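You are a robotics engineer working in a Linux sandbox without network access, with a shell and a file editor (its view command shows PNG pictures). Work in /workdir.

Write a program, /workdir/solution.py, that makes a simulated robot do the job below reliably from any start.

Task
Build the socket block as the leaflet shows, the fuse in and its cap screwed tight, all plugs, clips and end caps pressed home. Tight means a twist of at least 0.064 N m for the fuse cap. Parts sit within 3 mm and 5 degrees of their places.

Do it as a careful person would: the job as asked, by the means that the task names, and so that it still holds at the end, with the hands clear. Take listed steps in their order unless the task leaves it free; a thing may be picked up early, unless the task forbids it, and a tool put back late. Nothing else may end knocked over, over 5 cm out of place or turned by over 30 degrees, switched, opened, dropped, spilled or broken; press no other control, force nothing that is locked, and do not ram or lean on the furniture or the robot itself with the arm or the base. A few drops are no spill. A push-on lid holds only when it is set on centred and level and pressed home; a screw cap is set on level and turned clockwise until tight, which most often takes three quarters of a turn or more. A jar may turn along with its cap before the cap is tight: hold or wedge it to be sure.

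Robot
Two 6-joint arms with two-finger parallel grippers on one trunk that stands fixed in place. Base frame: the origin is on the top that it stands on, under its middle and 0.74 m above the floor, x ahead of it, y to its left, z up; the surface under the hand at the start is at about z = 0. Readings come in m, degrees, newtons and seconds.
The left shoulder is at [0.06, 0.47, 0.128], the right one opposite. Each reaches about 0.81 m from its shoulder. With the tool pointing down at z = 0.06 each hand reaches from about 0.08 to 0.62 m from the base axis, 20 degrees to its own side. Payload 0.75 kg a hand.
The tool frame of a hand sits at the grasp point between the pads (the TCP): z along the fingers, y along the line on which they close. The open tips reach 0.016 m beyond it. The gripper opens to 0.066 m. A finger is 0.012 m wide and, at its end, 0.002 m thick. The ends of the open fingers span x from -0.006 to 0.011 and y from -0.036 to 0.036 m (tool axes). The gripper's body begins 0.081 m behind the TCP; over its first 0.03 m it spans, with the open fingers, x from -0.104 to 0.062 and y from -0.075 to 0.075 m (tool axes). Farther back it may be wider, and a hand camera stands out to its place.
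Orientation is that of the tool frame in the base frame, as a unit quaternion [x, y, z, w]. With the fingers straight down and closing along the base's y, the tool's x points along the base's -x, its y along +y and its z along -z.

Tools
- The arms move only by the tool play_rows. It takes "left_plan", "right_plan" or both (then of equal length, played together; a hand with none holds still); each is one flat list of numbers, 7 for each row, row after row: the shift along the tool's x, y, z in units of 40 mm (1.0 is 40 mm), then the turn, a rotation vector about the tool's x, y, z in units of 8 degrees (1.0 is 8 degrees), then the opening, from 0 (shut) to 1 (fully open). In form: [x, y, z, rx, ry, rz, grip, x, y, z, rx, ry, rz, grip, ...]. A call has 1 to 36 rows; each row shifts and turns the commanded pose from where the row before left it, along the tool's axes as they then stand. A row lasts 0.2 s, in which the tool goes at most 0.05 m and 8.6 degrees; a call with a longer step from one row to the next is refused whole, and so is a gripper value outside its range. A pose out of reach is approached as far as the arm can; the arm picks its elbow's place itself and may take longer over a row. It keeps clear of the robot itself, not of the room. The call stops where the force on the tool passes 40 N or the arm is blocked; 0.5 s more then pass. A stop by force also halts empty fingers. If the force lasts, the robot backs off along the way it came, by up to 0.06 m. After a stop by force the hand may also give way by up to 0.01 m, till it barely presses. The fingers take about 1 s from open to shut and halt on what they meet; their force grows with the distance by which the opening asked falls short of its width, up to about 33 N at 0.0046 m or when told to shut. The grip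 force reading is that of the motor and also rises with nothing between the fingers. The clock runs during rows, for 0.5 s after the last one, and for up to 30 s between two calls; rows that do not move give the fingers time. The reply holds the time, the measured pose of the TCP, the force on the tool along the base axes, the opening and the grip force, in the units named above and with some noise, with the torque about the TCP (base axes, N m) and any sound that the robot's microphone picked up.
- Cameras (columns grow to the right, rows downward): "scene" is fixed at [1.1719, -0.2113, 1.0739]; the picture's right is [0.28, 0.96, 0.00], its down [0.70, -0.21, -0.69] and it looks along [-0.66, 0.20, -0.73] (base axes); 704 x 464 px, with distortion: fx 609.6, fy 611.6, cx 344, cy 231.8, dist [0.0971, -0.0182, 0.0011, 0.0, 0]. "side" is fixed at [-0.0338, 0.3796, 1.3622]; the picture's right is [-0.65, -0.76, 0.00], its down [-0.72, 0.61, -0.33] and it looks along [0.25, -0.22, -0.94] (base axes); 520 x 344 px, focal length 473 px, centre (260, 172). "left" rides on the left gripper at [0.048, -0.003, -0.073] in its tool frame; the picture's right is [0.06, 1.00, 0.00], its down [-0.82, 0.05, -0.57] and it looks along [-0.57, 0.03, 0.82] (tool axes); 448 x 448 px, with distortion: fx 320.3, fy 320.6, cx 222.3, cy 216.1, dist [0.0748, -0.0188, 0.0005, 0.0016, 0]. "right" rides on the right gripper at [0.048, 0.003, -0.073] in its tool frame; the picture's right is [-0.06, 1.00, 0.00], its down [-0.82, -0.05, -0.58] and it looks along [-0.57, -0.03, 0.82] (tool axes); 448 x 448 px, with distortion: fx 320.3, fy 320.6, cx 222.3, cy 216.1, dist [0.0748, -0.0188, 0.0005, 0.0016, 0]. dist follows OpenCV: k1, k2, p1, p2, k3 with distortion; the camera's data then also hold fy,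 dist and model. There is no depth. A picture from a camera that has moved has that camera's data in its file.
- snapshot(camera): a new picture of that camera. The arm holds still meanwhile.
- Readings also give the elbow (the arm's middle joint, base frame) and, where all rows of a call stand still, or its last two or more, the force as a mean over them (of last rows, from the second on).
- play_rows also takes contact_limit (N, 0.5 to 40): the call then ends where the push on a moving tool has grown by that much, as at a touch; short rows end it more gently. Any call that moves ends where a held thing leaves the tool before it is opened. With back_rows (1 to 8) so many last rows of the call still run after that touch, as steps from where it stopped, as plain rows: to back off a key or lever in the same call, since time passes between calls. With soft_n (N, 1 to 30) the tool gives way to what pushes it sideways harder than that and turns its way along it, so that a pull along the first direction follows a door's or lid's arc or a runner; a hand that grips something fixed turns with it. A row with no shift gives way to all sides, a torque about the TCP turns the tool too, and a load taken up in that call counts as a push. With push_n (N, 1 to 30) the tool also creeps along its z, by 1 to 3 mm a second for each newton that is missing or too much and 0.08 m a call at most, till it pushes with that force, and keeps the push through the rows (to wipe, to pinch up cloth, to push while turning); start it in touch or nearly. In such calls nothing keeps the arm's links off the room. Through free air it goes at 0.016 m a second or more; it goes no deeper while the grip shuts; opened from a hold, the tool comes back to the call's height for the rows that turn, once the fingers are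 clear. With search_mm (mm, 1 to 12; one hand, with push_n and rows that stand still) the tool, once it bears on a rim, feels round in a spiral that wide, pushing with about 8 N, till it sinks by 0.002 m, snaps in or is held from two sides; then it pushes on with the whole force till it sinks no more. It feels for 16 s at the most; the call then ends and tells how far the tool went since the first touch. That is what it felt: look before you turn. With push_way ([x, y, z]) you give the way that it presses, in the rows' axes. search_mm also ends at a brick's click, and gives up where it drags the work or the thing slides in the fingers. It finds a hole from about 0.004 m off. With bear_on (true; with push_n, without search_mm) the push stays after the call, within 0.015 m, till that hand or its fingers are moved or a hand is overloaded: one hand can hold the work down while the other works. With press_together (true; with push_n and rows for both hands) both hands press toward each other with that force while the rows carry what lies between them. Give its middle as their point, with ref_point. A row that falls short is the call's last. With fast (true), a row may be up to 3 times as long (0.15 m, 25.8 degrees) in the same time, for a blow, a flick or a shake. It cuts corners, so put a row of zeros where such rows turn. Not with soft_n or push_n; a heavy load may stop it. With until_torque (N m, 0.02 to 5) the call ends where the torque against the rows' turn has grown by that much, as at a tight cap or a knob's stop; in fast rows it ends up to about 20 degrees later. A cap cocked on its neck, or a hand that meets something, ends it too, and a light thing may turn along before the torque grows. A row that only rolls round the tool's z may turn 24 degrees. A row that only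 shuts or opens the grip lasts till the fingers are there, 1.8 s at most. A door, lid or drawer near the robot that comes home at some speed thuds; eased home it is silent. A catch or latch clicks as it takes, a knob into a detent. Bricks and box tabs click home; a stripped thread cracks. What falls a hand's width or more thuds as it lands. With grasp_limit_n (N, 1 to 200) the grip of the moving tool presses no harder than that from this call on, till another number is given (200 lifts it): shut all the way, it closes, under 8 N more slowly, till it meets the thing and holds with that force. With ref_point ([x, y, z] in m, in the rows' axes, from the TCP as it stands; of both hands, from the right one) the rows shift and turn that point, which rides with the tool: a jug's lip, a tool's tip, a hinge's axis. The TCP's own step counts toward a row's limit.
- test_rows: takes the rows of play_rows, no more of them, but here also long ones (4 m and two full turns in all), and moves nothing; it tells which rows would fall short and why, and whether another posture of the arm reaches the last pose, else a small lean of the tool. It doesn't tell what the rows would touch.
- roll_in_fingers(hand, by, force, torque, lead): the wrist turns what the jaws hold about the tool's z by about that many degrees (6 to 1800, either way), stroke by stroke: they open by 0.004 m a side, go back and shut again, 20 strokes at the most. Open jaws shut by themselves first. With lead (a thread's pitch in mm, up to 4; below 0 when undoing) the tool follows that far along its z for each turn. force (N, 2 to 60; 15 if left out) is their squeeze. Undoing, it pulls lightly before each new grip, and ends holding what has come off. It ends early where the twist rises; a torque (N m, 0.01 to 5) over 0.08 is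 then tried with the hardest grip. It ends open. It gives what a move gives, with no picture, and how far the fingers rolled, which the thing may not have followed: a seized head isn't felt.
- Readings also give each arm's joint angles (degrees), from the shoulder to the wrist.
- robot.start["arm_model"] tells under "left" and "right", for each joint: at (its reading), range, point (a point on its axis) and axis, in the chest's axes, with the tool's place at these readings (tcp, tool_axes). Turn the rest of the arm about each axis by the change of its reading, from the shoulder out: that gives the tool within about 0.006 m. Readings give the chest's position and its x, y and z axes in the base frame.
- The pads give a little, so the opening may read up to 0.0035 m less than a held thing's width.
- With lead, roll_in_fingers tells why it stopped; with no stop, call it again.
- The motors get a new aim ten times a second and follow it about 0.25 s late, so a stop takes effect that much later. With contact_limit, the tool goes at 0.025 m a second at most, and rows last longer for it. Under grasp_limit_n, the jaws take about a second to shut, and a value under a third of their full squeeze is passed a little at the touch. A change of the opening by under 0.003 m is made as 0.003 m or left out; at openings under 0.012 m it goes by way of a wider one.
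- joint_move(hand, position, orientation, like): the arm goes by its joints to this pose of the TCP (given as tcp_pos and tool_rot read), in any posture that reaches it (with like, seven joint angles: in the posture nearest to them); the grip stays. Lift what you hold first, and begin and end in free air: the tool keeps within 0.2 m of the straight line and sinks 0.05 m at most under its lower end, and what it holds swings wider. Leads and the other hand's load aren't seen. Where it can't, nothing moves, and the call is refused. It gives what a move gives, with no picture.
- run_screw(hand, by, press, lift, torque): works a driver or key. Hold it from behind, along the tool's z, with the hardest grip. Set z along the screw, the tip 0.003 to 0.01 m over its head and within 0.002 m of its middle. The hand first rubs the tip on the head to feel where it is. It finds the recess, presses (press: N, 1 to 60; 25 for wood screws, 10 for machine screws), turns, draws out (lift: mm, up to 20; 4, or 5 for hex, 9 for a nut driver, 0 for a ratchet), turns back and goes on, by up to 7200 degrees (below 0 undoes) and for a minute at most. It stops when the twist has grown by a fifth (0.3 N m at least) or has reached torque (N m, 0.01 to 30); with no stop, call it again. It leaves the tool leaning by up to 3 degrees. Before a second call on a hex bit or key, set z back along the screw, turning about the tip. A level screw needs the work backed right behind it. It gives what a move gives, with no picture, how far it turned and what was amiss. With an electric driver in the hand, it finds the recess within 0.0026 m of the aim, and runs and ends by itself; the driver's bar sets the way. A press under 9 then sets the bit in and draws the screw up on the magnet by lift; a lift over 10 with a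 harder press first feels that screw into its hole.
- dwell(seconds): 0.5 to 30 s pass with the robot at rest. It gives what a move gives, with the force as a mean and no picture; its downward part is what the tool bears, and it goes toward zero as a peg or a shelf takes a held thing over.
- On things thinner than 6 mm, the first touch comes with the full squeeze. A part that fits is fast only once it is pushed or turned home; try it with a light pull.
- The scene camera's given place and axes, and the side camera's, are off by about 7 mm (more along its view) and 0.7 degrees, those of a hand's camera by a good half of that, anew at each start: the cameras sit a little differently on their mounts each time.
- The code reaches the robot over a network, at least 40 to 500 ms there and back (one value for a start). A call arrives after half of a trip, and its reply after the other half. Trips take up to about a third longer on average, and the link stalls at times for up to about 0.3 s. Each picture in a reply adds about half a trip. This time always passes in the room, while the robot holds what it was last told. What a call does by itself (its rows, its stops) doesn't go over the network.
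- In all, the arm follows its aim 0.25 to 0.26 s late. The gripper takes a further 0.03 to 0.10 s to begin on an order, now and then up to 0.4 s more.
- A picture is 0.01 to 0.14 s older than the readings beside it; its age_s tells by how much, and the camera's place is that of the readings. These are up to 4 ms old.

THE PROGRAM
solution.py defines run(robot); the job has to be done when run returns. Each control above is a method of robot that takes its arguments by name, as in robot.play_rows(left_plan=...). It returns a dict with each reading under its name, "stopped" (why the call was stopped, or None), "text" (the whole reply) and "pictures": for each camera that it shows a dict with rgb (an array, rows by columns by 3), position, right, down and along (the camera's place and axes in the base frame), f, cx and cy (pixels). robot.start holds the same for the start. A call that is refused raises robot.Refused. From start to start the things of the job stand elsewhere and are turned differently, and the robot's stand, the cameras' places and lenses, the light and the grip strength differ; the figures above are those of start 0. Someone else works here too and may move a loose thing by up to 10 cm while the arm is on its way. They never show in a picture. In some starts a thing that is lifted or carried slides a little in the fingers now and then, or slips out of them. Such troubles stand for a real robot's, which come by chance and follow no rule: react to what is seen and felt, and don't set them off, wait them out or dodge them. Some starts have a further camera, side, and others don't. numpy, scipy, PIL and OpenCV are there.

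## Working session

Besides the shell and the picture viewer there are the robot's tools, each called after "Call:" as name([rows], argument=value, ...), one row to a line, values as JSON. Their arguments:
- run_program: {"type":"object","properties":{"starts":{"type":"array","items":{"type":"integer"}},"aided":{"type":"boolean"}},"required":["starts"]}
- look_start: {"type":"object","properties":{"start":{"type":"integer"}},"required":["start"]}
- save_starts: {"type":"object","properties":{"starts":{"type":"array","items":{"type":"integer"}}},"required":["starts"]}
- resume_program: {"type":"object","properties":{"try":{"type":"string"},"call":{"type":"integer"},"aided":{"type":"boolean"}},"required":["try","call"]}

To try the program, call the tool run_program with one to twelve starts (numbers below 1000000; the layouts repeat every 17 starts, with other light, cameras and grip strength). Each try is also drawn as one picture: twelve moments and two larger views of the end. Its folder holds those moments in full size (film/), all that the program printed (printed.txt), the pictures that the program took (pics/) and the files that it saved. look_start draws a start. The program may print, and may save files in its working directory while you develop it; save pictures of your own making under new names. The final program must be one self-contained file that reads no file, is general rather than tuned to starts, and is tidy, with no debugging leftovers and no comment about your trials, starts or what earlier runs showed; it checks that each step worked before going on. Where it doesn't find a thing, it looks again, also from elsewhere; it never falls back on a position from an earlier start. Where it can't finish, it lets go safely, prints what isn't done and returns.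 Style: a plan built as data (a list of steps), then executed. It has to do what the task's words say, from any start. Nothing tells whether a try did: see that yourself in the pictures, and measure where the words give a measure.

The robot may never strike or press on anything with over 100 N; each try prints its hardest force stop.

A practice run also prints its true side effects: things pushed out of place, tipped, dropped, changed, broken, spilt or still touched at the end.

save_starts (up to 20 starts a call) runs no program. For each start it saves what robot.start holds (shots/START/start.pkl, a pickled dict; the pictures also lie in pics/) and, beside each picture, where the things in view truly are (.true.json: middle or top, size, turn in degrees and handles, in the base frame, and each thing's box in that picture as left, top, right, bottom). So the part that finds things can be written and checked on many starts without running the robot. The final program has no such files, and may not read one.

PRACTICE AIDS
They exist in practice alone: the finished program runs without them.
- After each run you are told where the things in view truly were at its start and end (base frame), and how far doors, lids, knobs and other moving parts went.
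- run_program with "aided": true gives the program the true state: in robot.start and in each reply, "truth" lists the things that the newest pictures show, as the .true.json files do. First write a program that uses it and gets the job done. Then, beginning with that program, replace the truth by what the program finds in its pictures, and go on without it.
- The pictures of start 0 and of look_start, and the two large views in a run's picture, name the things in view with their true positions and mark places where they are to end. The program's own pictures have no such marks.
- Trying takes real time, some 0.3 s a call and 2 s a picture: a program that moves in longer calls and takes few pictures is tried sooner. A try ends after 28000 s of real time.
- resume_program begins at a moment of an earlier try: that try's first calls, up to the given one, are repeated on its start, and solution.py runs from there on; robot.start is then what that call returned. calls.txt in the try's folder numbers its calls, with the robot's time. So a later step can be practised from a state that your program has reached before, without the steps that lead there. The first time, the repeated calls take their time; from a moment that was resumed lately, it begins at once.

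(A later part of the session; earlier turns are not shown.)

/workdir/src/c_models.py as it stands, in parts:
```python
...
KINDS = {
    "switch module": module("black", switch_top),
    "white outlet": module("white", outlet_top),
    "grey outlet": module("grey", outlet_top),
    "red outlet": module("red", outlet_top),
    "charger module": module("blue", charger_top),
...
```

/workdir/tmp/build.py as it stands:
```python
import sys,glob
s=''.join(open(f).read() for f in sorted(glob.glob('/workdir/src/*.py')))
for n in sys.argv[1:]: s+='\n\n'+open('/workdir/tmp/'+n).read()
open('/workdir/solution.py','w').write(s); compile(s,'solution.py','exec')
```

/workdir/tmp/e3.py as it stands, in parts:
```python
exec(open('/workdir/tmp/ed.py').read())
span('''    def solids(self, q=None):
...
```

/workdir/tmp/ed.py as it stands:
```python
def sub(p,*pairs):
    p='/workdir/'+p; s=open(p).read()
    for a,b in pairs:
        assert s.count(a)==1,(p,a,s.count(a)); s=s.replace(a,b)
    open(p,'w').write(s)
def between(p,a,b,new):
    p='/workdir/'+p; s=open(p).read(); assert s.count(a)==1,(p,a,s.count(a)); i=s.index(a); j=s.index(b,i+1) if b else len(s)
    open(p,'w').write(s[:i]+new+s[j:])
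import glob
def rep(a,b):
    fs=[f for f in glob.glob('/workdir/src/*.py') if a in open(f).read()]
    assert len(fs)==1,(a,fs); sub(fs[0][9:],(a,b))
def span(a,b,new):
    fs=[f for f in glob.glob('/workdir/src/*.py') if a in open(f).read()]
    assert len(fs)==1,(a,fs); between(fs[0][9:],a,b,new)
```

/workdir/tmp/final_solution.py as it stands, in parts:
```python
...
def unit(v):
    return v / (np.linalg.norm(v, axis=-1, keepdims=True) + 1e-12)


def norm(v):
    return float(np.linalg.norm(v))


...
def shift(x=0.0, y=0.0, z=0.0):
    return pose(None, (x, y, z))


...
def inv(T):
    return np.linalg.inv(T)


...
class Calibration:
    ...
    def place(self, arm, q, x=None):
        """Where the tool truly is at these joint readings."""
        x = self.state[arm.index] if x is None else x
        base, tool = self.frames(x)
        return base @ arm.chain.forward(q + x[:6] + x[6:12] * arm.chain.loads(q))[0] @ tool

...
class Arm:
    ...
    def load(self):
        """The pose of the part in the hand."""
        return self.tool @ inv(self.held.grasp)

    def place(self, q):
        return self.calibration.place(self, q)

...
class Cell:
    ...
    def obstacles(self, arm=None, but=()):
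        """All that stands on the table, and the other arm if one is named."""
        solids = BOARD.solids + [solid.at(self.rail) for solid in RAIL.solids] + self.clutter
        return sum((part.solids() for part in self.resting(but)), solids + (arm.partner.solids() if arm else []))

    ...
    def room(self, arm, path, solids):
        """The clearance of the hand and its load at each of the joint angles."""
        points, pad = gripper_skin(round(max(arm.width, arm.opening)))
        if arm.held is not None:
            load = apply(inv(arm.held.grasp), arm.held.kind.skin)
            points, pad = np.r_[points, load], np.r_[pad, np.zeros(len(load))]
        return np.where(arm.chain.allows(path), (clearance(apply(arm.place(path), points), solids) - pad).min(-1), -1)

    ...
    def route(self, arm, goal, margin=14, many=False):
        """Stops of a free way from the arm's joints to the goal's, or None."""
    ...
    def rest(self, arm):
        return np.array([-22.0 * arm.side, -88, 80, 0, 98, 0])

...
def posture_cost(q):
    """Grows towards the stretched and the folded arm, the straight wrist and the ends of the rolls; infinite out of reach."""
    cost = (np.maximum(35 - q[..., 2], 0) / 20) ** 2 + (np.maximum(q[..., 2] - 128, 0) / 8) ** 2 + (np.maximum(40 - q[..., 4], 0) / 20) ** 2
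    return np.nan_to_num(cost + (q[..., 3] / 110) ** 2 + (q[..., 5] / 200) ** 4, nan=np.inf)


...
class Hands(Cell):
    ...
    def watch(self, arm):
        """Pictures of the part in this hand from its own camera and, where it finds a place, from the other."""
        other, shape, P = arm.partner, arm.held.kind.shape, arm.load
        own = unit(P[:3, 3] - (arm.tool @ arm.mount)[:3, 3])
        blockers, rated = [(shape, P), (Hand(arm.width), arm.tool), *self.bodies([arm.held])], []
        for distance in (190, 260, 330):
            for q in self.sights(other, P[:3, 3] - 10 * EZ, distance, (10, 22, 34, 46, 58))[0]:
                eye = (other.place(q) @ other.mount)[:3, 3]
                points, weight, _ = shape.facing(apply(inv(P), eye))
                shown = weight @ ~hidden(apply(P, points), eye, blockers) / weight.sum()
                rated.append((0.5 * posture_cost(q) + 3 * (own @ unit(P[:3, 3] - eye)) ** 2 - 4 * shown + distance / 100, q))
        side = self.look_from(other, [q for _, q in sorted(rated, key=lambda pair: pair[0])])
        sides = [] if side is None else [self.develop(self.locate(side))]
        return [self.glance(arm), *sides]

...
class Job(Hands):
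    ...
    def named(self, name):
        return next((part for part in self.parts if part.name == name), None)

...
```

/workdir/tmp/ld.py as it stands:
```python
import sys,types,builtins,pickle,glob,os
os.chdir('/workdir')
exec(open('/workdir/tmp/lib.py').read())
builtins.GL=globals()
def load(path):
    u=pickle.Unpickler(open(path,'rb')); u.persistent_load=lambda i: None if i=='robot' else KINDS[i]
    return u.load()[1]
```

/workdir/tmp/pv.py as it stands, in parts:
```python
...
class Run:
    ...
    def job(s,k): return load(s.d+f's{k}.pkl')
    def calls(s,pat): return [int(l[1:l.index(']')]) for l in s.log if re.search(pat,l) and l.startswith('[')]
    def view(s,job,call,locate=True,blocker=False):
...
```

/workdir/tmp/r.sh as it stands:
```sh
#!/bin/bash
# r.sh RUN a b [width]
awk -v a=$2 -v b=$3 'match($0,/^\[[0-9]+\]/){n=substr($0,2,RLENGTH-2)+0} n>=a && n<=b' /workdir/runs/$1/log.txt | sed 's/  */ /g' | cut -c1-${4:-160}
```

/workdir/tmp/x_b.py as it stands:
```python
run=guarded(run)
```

View /workdir/tmp/a.png

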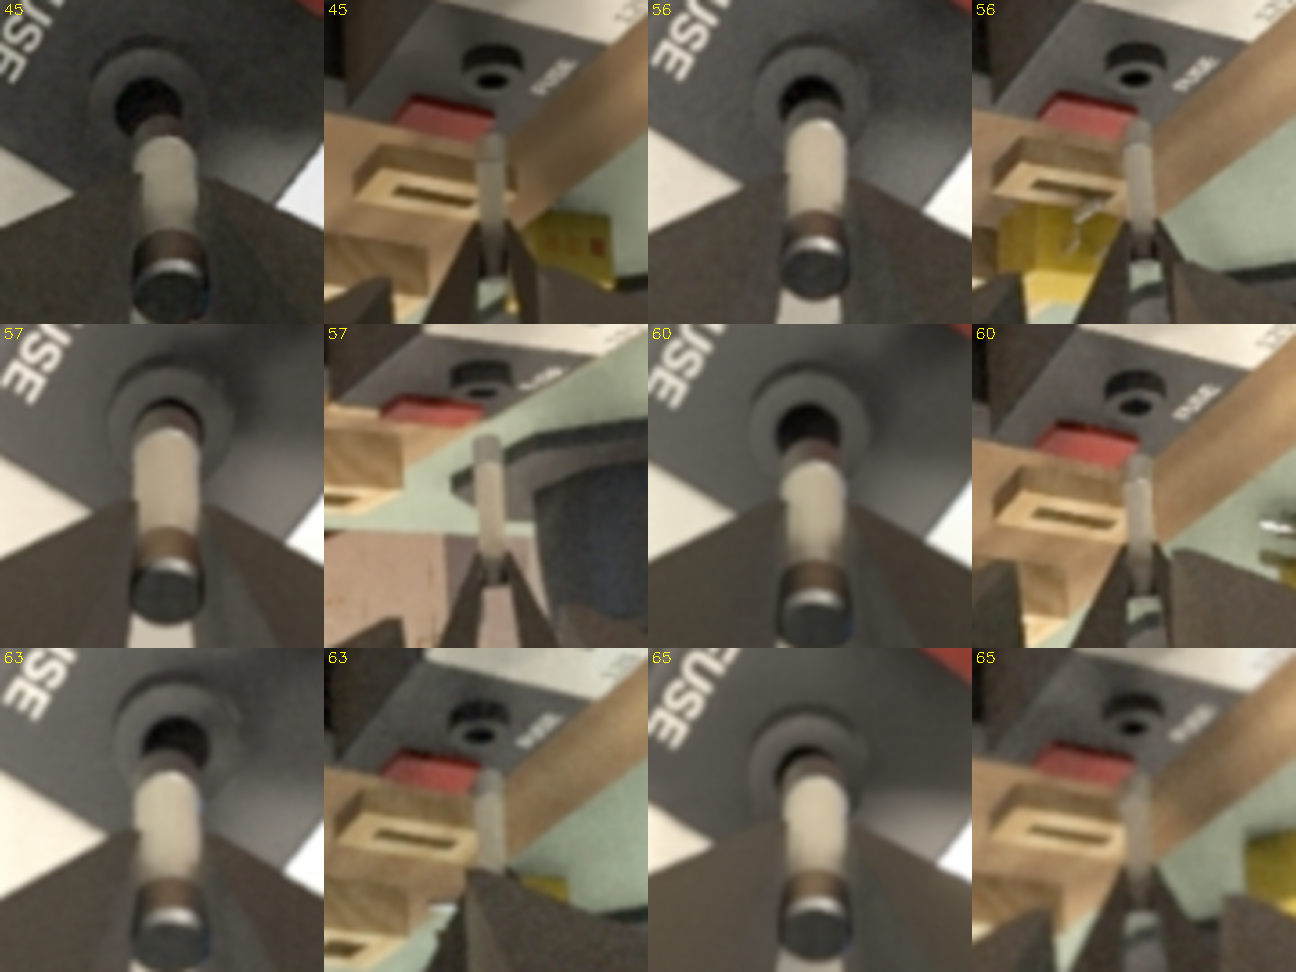

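```bash
cd /workdir && export OMP_NUM_THREADS=1 && sed -n 1,60p src/c_models.py && sed -n 176,204p src/c_models.py && python3 - <<'E'
exec(open('/workdir/tmp/pv.py').read())
for k,v in KINDS.items(): print(k,v.half,v.is_round,v.tip)
E
```

```text
# ---------------------------------------------------------------- the kit

BOARD_TOP, FLOOR, LIPS = 10.0, 18.0, 31.5
FUSE_STORED, FUSE_SEATED = shift(60, -375, 28), shift(10.2, 0, 20)


def make_board():
    board = Shape(2.5).box((-109.7, -419.5, 0), (209.4, 419.5, BOARD_TOP), weight=0.6, foot=0)
    board.box((-31.9, -234.9, BOARD_TOP), (31.9, -170.2, FLOOR), foot=0)
    board.box((-31.9, 170, BOARD_TOP), (31.9, 181.9, 16.1), foot=0)
    for x, y in itertools.product((-40.1, 60.9), (-142.9, 107.1)):
        board.box((x, y, BOARD_TOP), (x + 10, y + 35.8, 16.1), foot=0)
    holders = (((-65, -5), -375, 13.9, 13.9, 20.2, 4.3, 4.3), ((60,), -375, 11.9, 11.9, 26.2, 3.9, 3.9),
               ((-75, -20, 35, 90), -300, 16.9, 12.9, 26.2, 6.9, 4.6), ((-55, 40), 265, 25.9, 14, 20.2, 15.8, 4.8),
               ((-60, 25, 110), 355, 23, 23, 33.2, 9.5, 9.5))
    for xs, y, half_x, half_y, top, hole_x, hole_y in holders:
        for x in xs:
            board.box((x - half_x, y - half_y, BOARD_TOP), (x + half_x, y + half_y, top), foot=0)
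            board.rect(x - hole_x, x + hole_x, y - hole_y, y + hole_y, top)
    return board.done()


def make_rail():
    rail = Shape(2.5).box((-28.8, -168.9, BOARD_TOP), (28.8, 168.9, FLOOR), foot=0)
    rail.box((28.8, -150.4, BOARD_TOP), (60.1, 150.4, FLOOR + 0.2), foot=0)
    for side in (-1, 1):
        lip, wall = sorted((21.4 * side, 28.8 * side)), sorted((25.8 * side, 28.8 * side))
        rail.rect(*lip, -150.4, 150.4, LIPS).block((lip[0], -150.4, LIPS - 3), (lip[1], 150.4, LIPS))
        rail.block((wall[0], -150.4, BOARD_TOP), (wall[1], 150.4, LIPS))
        rail.rect(-15.5, 15.5, 160 * side - 4.4, 160 * side + 4.4, FLOOR)
        rail.circle(47, 75 * side, FLOOR + 0.2, 3.9)
    return rail.done()


BOARD, RAIL = make_board(), make_rail()
TABLE = Solid(corners((-368, -658, -1), (420, 566, 0)))


@functools.lru_cache(maxsize=None)
def make_gripper(width, sweep=0.0):
    """The fingers, the body, the camera and the wrist in the tool's frame; the fingers may open by sweep a side."""
    solids = []
    for side in (-1, 1):
        for z0, z1 in ((16, -14), (-14, -81)):
            solids.append(Solid([(x0 + (x1 - x0) * f, side * (width / 2 + (y0 + (y1 - y0) * f)), z)
                                 for x0, x1 in ((-2.5, -38), (8.3, 27.5)) for y0, y1 in ((0, 0), (2.2 + sweep, 42 + sweep))
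                                 for z in (z0, z1) for f in [(16 - z) / 97]]))
    return solids + [Solid(corners(*box)) for box in (((-104, -75, -135), (62, 75, -81)), ((34, -22, -90), (66, 22, -64)),
                                                      ((-50, -50, -235), (50, 50, -135)))]


class Hand:
    """A gripper as a body that hides what lies behind it."""
    reach = 260.0

    def __init__(self, width):
        self.solids = make_gripper(round(width))

            shape.edge(a, b, np.sign(x) * EX)
    return Kind("orange", (8.8, 10.85, 9.7), shape, [HALF_TURN], 7.5, jaws=(0, 1, 2))


def fuse_cap():
    shape = Shape(1.5).rod(0, 0, -9.2, 9.2, 10.45).circle(0, 0, -9.2, 7.4, -EZ)
    mouth = np.array([[rot(EZ, a) @ (radius, 0, -9.2) for a in range(0, 360, 45)] for radius in (9, 3)])
    return Kind("black", (10.45, 10.45, 9.2), shape, tip=10.0, is_round=True, mark=mouth)


KINDS = {
    "switch module": module("black", switch_top),
    "white outlet": module("white", outlet_top),
    "grey outlet": module("grey", outlet_top),
    "red outlet": module("red", outlet_top),
    "charger module": module("blue", charger_top),
    "data module": module("green", data_top),
    "end cap": tongued("black", (9, 28.8, 15.9), 2.6, (3.5, 14.9, 6.9)),
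    "outlet tester": plug("yellow", (17.9, 16.1, 21), 3.4, mark=lopsided(np.array([(10, -1.5, 21), (10, 1.5, 21)]))),
    "plug timer": plug("cream", (21.1, 19.8, 17.1), 4.7, 13.7),
    "phone charger": plug("black", (15.9, 14.8, 18.8), 2.9),
    "white stick": tongued("white", (12.7, 5.2, 22.7), 1, (7, 1.8, 9), 0.3),
    "purple stick": tongued("purple", (8.95, 4.55, 20), 2, (6, 2, 8.6), 0.6),
    "pink stick": tongued("pink", (11.8, 4.8, 16.8), 1, (6, 2.1, 8.6), 0.6),
    "teal stick": tongued("teal", (10.8, 7.75, 18.6), 1, (5.9, 3.9, 11.3), 1.4),
    "clip": clip(),
    "fuse cap": fuse_cap(),
    "fuse": Kind("metal", (3, 3, 16), Shape(1.5).rod(0, 0, -16, 16, 3).band(-9.8, 3).band(9.8, 3), [rot(EX, 180)], 21.2, is_round=True),
}
switch module [24.7 20.8 20. ] False 0.0
white outlet [24.7 20.8 20. ] False 0.0
grey outlet [24.7 20.8 20. ] False 0.0
red outlet [24.7 20.8 20. ] False 0.0
charger module [24.7 20.8 20. ] False 0.0
data module [24.7 20.8 20. ] False 0.0
end cap [ 9.  28.8 15.9] False 6.9
outlet tester [17.9 16.1 21. ] False 19.5
plug timer [21.1 19.8 17.1] False 19.5
phone charger [15.9 14.8 18.8] False 19.5
white stick [12.7  5.2 22.7] False 9.3
purple stick [ 8.95  4.55 20.  ] False 9.2
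pink stick [11.8  4.8 16.8] False 9.2
teal stick [10.8   7.75 18.6 ] False 12.700000000000001
clip [ 8.8  10.85  9.7 ] False 7.5
fuse cap [10.45 10.45  9.2 ] True 10.0
fuse [ 3.  3. 16.] True 21.2
```

```bash
cd /workdir && export OMP_NUM_THREADS=1 && cat > tmp/e1.py <<'E'
exec(open('/workdir/tmp/ed.py').read())
rep('''        """Pictures of the part in this hand from its own camera and, where it finds a place, from the other."""
        other, shape, P = arm.partner, arm.held.kind.shape, arm.load
        own = unit(P[:3, 3] - (arm.tool @ arm.mount)[:3, 3])
''','''        """Pictures of the part in this hand from its own camera and, where it finds a place, from the other.

        The lines of sight should cross squarely; at a rod, which shows little but its sides, they should do so as seen from above.
        """
        other, shape, P, half = arm.partner, arm.held.kind.shape, arm.load, arm.held.kind.half
        flatten = (1, 1, half[2] < 3 * half[0])
        own = unit((P[:3, 3] - (arm.tool @ arm.mount)[:3, 3]) * flatten)
''')
rep('''                rated.append((0.5 * posture_cost(q) + 3 * (own @ unit(P[:3, 3] - eye)) ** 2 - 4 * shown + distance / 100, q))
''','''                rated.append((0.5 * posture_cost(q) + 3 * (own @ unit((P[:3, 3] - eye) * flatten)) ** 2 - 4 * shown + distance / 100, q))
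''')
E
python3 tmp/e1.py; cat tmp/lib.py; cat > tmp/fz7.py <<'E'
exec(open('/workdir/tmp/pv.py').read())
for name in ('031_start56','031_start57','032_start64','032_start63','030_start47','032_start68','031_start58','032_start61'):
    r=Run(name); c=r.calls('inspect 2 fuse ')[0]; job=r.job(7); fuse=job.named('fuse'); fuse.T=None
    v=r.view(job,c); arm=v.arm; arm.held=fuse; fuse.grasp=inv(shift(3,0,22)); arm.opening=0; o=arm.partner; o.q=job.rest(o); o.width=o.opening=66
    def look_from(a,choices):
        solids=job.obstacles(a); n=0
        for q in choices:
            if job.room(a,q,solids)>14 and job.route(a,q) is not None:
                eye=(a.place(q)@a.mount)[:3,3]; ray=inv(arm.tool)[:3,:3]@(arm.load[:3,3]-eye)
                print(name,unit(ray),round(norm(ray)),eye,q.round(),round(float(posture_cost(q)),1)); n+=1
                if n==2: raise StopIteration
    job.look_from=look_from
    try: job.watch(arm)
    except StopIteration: pass
E
python3 tmp/fz7.py
```

```text
import glob,pickle,json,time,sys,os
for f in sorted(glob.glob('/workdir/src/*.py')): exec(compile(open(f).read(),f,'exec'))
np.set_printoptions(precision=2,suppress=True,linewidth=170)
def draw(view,traces,scale=2,gamma=0.8,crop=None):
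    im=(255*(np.clip(view.image,0,255)/255)**gamma).astype(np.uint8)[:,:,::-1]
    im=cv2.resize(im,None,fx=scale,fy=scale,interpolation=cv2.INTER_CUBIC)
    for t in traces:
        for p,o,s in zip(t.pixels,t.offset,t.strength):
            c=(0,255,0) if s>0 and abs(o)<0.8 else (0,255,255) if s>0 and abs(o)<2 else (0,0,255)
            q=(p+0.5)*scale-0.5
            cv2.circle(im,(int(round(q[0]*8)),int(round(q[1]*8))),8 if scale>=2 else 5,c,-1,cv2.LINE_AA,3)
    if crop is not None:
        c,r=crop; im=cv2.getRectSubPix(im,(int(2*r*scale),int(2*r*scale)),(float(c[0]*scale),float(c[1]*scale)))
    return im
def mont(ims,nc,name='tmp/a.png',labels=None):
    ims=[np.ascontiguousarray(i) for i in ims]
    if labels is not None:
        for i,s in zip(ims,labels): cv2.putText(i,str(s),(4,16),0,0.5,(255,0,255),2)
    while len(ims)%nc: ims.append(ims[0]*0)
    cv2.imwrite('/workdir/'+name,np.vstack([np.hstack(ims[i:i+nc]) for i in range(0,len(ims),nc)]))
class Counted:
    """makes Shape.count repeatable for finite differences"""
    def __init__(s,build): s.build=build; s.counts=None
    def __call__(s,P,fresh=False):
        orig=Shape.count
        if fresh or s.counts is None:
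            s.counts=[]
            def c(self,l): n=orig(self,l); s.counts.append(n); return n
        else:
            it=iter(s.counts)
            def c(self,l): return next(it)
        Shape.count=c
        try: return s.build(P)
        finally: Shape.count=orig
def bundle(build,P,sig,terms,spans=(5,3,2),blockers=lambda v:(),verbose=True):
    """build(P)->{name:shape}; terms: (view,camnode,shape name,body node). Optimises P and the nodes."""
    B=Counted(build); names=[k for k in P if sig.get(k,sig['*'])>0]; P0=dict(P); P=dict(P)
    nodes=list({id(n):n for t in terms for n in (t[1],t[3]) if n.info is not None}.values())
    m=len(names); slot={id(n):np.arange(m+6*i,m+6*i+6) for i,n in enumerate(nodes)}; N=m+6*len(nodes)
    byview={}
    for t in terms: byview.setdefault(id(t[0]),[]).append(t)
    for span in spans:
        S=B(P,True); D={k:B({**P,k:P[k]+0.05}) for k in names}
        dep={n:[k for k in names if not(np.array_equal(D[k][n].p,S[n].p) and np.array_equal(D[k][n].radius,S[n].radius))] for n in S}
        data=[]
        for view,cam,n,body in terms:
            tr=Trace(view,cam.T,S[n],body.T,[(S[t[2]],t[3].T) for t in byview[id(view)] if t[3] is not body or t[2]!=n]+list(blockers(view))).search(span)
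            if not len(tr.index): data.append(None); continue
            miss,Jb,Jc=tr.equations(cam.T,body.T); eye=apply(inv(body.T),cam.T[:3,3]); gl=Jb[:,:3]@body.T[:3,:3]
            Js=[((D[k][n].facing(eye)[0][tr.index]-tr.local)*gl).sum(1)/0.05 for k in dep[n]]
            Js=[np.where(abs(j)>30,0,j) for j in Js]
            J=[np.array(Js).T.reshape(len(miss),-1)]; idx=[np.array([names.index(k) for k in dep[n]],int)]
            for nd,JJ in ((body,Jb),(cam,Jc)):
                if id(nd) in slot: J.append(JJ); idx.append(slot[id(nd)])
            data.append((tr,miss,np.hstack(J),np.concatenate(idx)))
        x=np.zeros(N)
        for sc in (0.7,0.4,0.3,0.3):
            H=np.zeros((N,N)); b=np.zeros(N)
            for i,k in enumerate(names): w=1/sig.get(k,sig['*'])**2; H[i,i]+=w; b[i]+=w*(P0[k]-P[k])
            for nd in nodes: s=slot[id(nd)]; H[np.ix_(s,s)]+=nd.info; b[s]+=nd.info@gap(nd.prior,nd.T)
            for d in data:
                if d is None: continue
                tr,miss,J,idx=d; r=miss+J@x[idx]; w=tr.weight*tr.strength/(1+(r/(sc*span))**2)**2
                H[np.ix_(idx,idx)]+=(J.T*w)@J; b[idx]-=J.T@(w*miss)
            x=np.linalg.solve(H,b)
        for i,k in enumerate(names): P[k]+=x[i]
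        for nd in nodes: nd.T=moved(nd.T,x[slot[id(nd)]])
        if verbose: print('span',span,'share',round(sum(d[0].support() for d in data if d)/sum(d[0].weight.sum() for d in data if d),3),flush=True)
    sd=np.sqrt(np.diag(np.linalg.inv(H)))
    if verbose: print(' '.join(f'{k}={P[k]:.2f}'+(f'(±{sd[i]:.1f})' if sd[i]>0.25 else '') for i,k in enumerate(names)))
    return P,[d[0] if d else None for d in data]
def tool_read(r,h): return pose(Rotation.from_quat(r[h+'_tool_rot']).as_matrix(),1000*np.array(r[h+'_tcp_pos']))
def use(n): exec(open(f'/workdir/tmp/{n}.py').read().split('\nif __name__')[0],globals())
031_start56 [0.32 0.59 0.74] 323 [-116.33  -67.87  328.01] [ 73. -58.  43.  -5.  81.  11.] 0.0
031_start56 [0.7  0.61 0.38] 256 [ -47.77 -114.16  188.75] [ 60. -70.  90.  30.  26. -43.] 0.6
031_start57 [0.58 0.72 0.38] 256 [ -88.81 -102.06  188.8 ] [ 70. -63.  80.  -2.  27.  -3.] 0.4
031_start57 [0.69 0.61 0.38] 256 [ -49.23 -113.65  188.8 ] [ 63. -62.  78.  22.  31. -35.] 0.2
032_start64 [-0.03  0.82  0.57] 254 [-109.36  -59.34  234.89] [ 74. -54.  55.  -8.  56.  16.] 0.0
032_start64 [0.12 0.81 0.57] 254 [-76.83 -75.6  234.89] [ 69. -55.  57.   2.  54.  -2.] 0.0
032_start63 [0.45 0.81 0.38] 256 [-124.    -85.64  185.77] [ 73. -71.  92. -23.  26.  27.] 0.5
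032_start63 [0.58 0.72 0.38] 256 [ -86.89 -103.75  185.77] [ 65. -71.  93.   8.  24. -14.] 0.7
030_start47 [0.11 0.82 0.57] 254 [-78.23 -76.11 235.3 ] [ 68. -55.  58.   3.  53.  -2.] 0.0
030_start47 [-0.03  0.82  0.57] 254 [-110.72  -59.96  235.3 ] [ 74. -54.  56.  -7.  55.  16.] 0.0
032_start68 [0.44 0.81 0.39] 256 [-123.54  -82.28  188.42] [ 73. -70.  90. -20.  26.  28.] 0.5
032_start68 [0.38 0.72 0.58] 324 [-139.07 -105.99  276.99] [ 73. -73.  76.  -7.  54.  15.] 0.0
031_start58 [0.46 0.8  0.38] 256 [-121.27  -91.15  188.31] [ 71. -79. 101. -22.  25.  28.] 0.6
031_start58 [0.41 0.71 0.57] 324 [-136.58 -115.09  276.86] [ 71. -83.  87. -10.  54.  16.] 0.0
032_start61 [0.44 0.81 0.38] 256 [-122.85  -84.03  188.35] [ 72. -71.  92. -18.  26.  25.] 0.5
032_start61 [0.58 0.72 0.38] 256 [ -85.81 -102.25  188.35] [ 64. -72.  93.  14.  24. -16.] 0.7
```

```bash
cd /workdir && tmp/r.sh 032_start68 545 600 190; echo; tmp/r.sh 032_start64 105 185 190
```

```text
[546] before grasp end cap [ 0.23 -0.32 0.18 0.2 0.23 -0.06] <fill 0.85 edges 0.87/137 q 2.59 lead 0> <cam 0.98/137 ok 0.3>
[549] at grasp end cap [ 0.46 -0.43 0.51 0.29 -0.14 -0.37] sweep 4.199999999942396 width 65.8
[550] closed 56.7 of 57.6 [ 0.75 -0.83 0.91 0.28 -0.14 -0.37]
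[552] inspect 1 end cap [ 1.47 0.08 0.43 -0.18 0.44 0.26] share 0.92 of 108 lead 20 width 56.7 <cam 0.95/151 ok 0.4>
[552] plan end cap [('put', 'left', 15), ('pick', 'left', 0), ('pass', 'left', 70), ('fit', 'right', 0)]
[554] inspect 1 end cap [ 1.28 0.07 0.51 -0.19 0.83 0.27] share 0.80 of 128 lead 20 width 56.7 <cam 0.68/171 ok 1.0>
[556] lowered end cap [-0.1 0.19 0.46 -0.03 0.04 -0.22]
[563] confirm end cap [-1.04 -0.19 1.01 -0.35 -2.48 -0.36] <fill 0.63 edges 0.96/150 q 2.55 lead 20>
[563] plan end cap [('pick', 'left', 3), ('pass', 'left', 70), ('fit', 'right', 0)]
[565] before grasp end cap [-0.01 0.17 -0.27 0.08 0.28 0.36] <fill 0.65 edges 0.82/147 q 2.29 lead 0> <cam 0.74/356 ok 1.3>
[568] at grasp end cap [ 0.08 -0.09 -0.39 0.23 -0.06 0.01] sweep 5.5 width 49.9
[569] closed 38.0 of 38.7 [ 0.08 -0.4 1.78 -0.1 -0.05 0. ]
[571] inspect 1 end cap [ 1.01 0.1 0.74 0.18 0.02 -0.03] share 0.73 of 147 lead 20 width 38.0 <cam 0.68/281 ok 0.7>
[571] plan end cap [('pass', 'left', 70), ('fit', 'right', 0)]
[573] inspect 1 end cap [ 1.01 0.11 0.51 0.17 0.42 -0.03] share 0.74 of 147 lead 20 width 38.0 <cam 0.79/139 ok 0.3>
[573] TROUBLE Trouble('the right arm does not reach') 
[573] plan end cap [('pass', 'left', 70), ('fit', 'right', 0)]
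[575] inspect 1 end cap [1.04 0.08 0.55 0.11 0.16 0.11] share 0.71 of 147 lead 20 width 38.0 <cam 0.85/142 ok 0.8>
[577] hand over end cap [-2.69 0.58 -1.19 0.14 0.54 0.06] share 0.75 of 56 <cam 0.00/0 UNTRUSTED 0.0> [0.75, 0.68, 0.45, 0.74, 0.7]
[580] at grasp end cap [ 0.33 -0.27 0.82 0.01 -0.05 -0.12] sweep 4.5 width 66.0
[581] closed 56.7 of 57.6 [ 0.16 0.43 -0.09 0.01 0.26 -0.26]
[586] inspect 1 end cap [ 1.77 -0.29 -4. 0.31 -4.61 -0.28] share 0.92 of 79 lead 20 width 56.7 <cam 0.00/0 UNTRUSTED 0.0>
[586] plan end cap [('fit', 'right', 5)]
[590] inspect 2 end cap [-0.91 0.07 0.39 0.03 0.56 0.1 ] share 0.93 of 85 lead 20 width 56.7 <cam 0.87/408 ok 2.5> <cam 0.89/326 ok 1.6>
[598] hover [0. 0.] [ 0.28 -0.75 2.03 -0.1 -0.06 -0.06]
[599] feel 0 [ 1. -0.83 0.18 0.06 -0.04 -0.04] [0.2, -3.3, 5.1]
[600] feel 2 [ 1. -0.82 -0.22 0.06 -0.04 -0.04] [0.5, -2.4, 6.4]

[107] inspect 1 end cap [ 1.18 0.02 -0.34 -0.08 0.24 -0.03] share 0.84 of 60 lead 20 width 16.8 <cam 0.88/277 ok 0.7>
[107] plan end cap [('fit', 'left', 0)]
[111] inspect 2 end cap [ 1.36 -0.05 -1.17 -0.04 -0.1 -0.06] share 0.82 of 128 lead 20 width 16.8 <cam 0.72/206 ok 0.3> <cam 0.88/350 ok 1.7>
[115] hover [0. 0.] [ 0.19 -0.06 1.93 0.01 0.17 -0. ]
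[116] feel 0 [ 0.12 0.25 -0.4 -0.08 -0.3 0.04] [2.9, -2.2, 4.3]
[117] feel 2 [-0.66 -0.14 -1.89 -0.07 -0.18 0.16] [-6.8, 4.1, 0.5]
[118] feel 4 [-0.83 -0.27 -4.36 0.05 0.26 0.06] [-6.2, 3.9, 0.6]
[119] push 10 [ 0.66 -0.54 1.56 -0.17 0.02 0.08] [ 4.01 -1.87 7.7 ] [0. 0.] bend 106
[120] HEARD snap
[120] push 13 [-0.06 -0.35 0.75 -0.05 0.14 0.2 ] [ 6.11 -1.76 10.6 ] [0. 0.] bend 106
[121] pressed end cap {'snap': 1} [-0.9 -0.64 0.66 -0.05 0.14 0.31]
[129] measure end cap [ 0.41 0.04 0.07 0.28 0.24 -0.11] edges 0.94/87 at [ -0.09 159.97 34.63] 90.3 rail [-0.37 0.05 0.03]
[129] RESULT end cap True [-0.09 -0.33 0.73 0.23 0.38 0.22]
[129] saved s0 {'snap': 1}
[129] === step 1 switch module t 240.1
[133] confirm switch module [-0.35 -0.3 0.05 0.01 0.02 0.15] <fill 0.27 edges 0.81/324 q 1.88 lead 20>
[135] confirm switch module [ 0.21 -0.33 0.1 0. 0.02 -0.08] <fill 0.41 edges 0.82/507 q 2.05 lead 20>
[135] plan switch module [('pick', 'left', 0), ('put', 'left', 0), ('pick', 'right', 0), ('fit', 'right', 0)]
[137] before grasp switch module [ 0.25 0.1 0.29 -0.17 0.09 0.01] <fill 0.25 edges 0.79/241 q 1.83 lead 0> <cam 0.81/427 ok 0.9>
[140] BLOCKED left [ 0.84 0.39 3.46 0.01 -0.03 0.25] [0.2, 0.6, -0.7]
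[141] at grasp switch module [ 1.01 0.11 -19.94 0.01 -0.02 0.33] sweep 7.0 width 55.8
[142] TROUBLE Trouble('the left hand did not get the switch module') 
[148] confirm switch module [-0.31 -0.23 -0.01 -0.02 -0. -0.1 ] <fill 0.24 edges 0.81/306 q 1.87 lead 20>
[150] confirm switch module [-0.08 -0.1 -0.01 -0.01 -0. -0.01] <fill 0.38 edges 0.83/487 q 2.04 lead 20>
[150] plan switch module [('pick', 'left', 0), ('put', 'left', 0), ('pick', 'right', 0), ('fit', 'right', 0)]
[152] before grasp switch module [-0.1 0.24 -0.31 -0.41 -0.19 0.03] <fill 0.59 edges 0.74/224 q 2.07 lead 0> <cam 0.85/448 ok 1.6>
[159] at grasp switch module [-0.12 -0.84 0.19 -0.48 -0.02 -0.18] sweep 7.0 width 65.8
[160] closed 49.3 of 49.4 [-1.07 0.85 -0.89 0.14 0.26 -0.03]
[162] inspect 1 switch module [ 0.16 0.04 -0.03 0.05 0.84 -0.13] share 0.69 of 283 lead 20 width 49.3 <cam 0.87/227 ok 1.0>
[162] plan switch module [('put', 'left', 0), ('pick', 'right', 0), ('fit', 'right', 0)]
[166] inspect 1 switch module [-1. 0.48 1.24 -0.11 -0.37 0.13] share 0.70 of 279 lead 20 width 49.3 <cam 0.75/199 ok 0.7>
[170] BLOCKED left [-0.63 1.59 -2.25 0.22 0.27 -0.01] [5.1, -14.6, -1.3]
[172] lowered switch module [ 2.76 1.21 -0.32 -0.15 -0.15 0.18]
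[179] confirm switch module [ 1.04 -2.13 0.02 0. 0. -0.17] <fill 0.32 edges 0.76/418 q 1.83 lead 20>
[181] confirm switch module [ 1. -2.1 -0.01 0.01 0.01 -0.08] <fill 0.27 edges 0.77/630 q 1.81 lead 20>
[183] confirm switch module [ 0.93 -1.98 -0.06 0.02 0.04 0.01] <fill 0.35 edges 0.76/842 q 1.87 lead 20>
[183] plan switch module [('pick', 'right', 0), ('fit', 'right', 0)]
```

```bash
cd /workdir && export OMP_NUM_THREADS=1 && python3 tmp/final.py && python3 tmp/build.py dev.py x_b.py
```

```text
unused globals set()
unused methods set()
unread attributes set()
undefined set()
2886 lines; longest 140 ; over 140: 0
```

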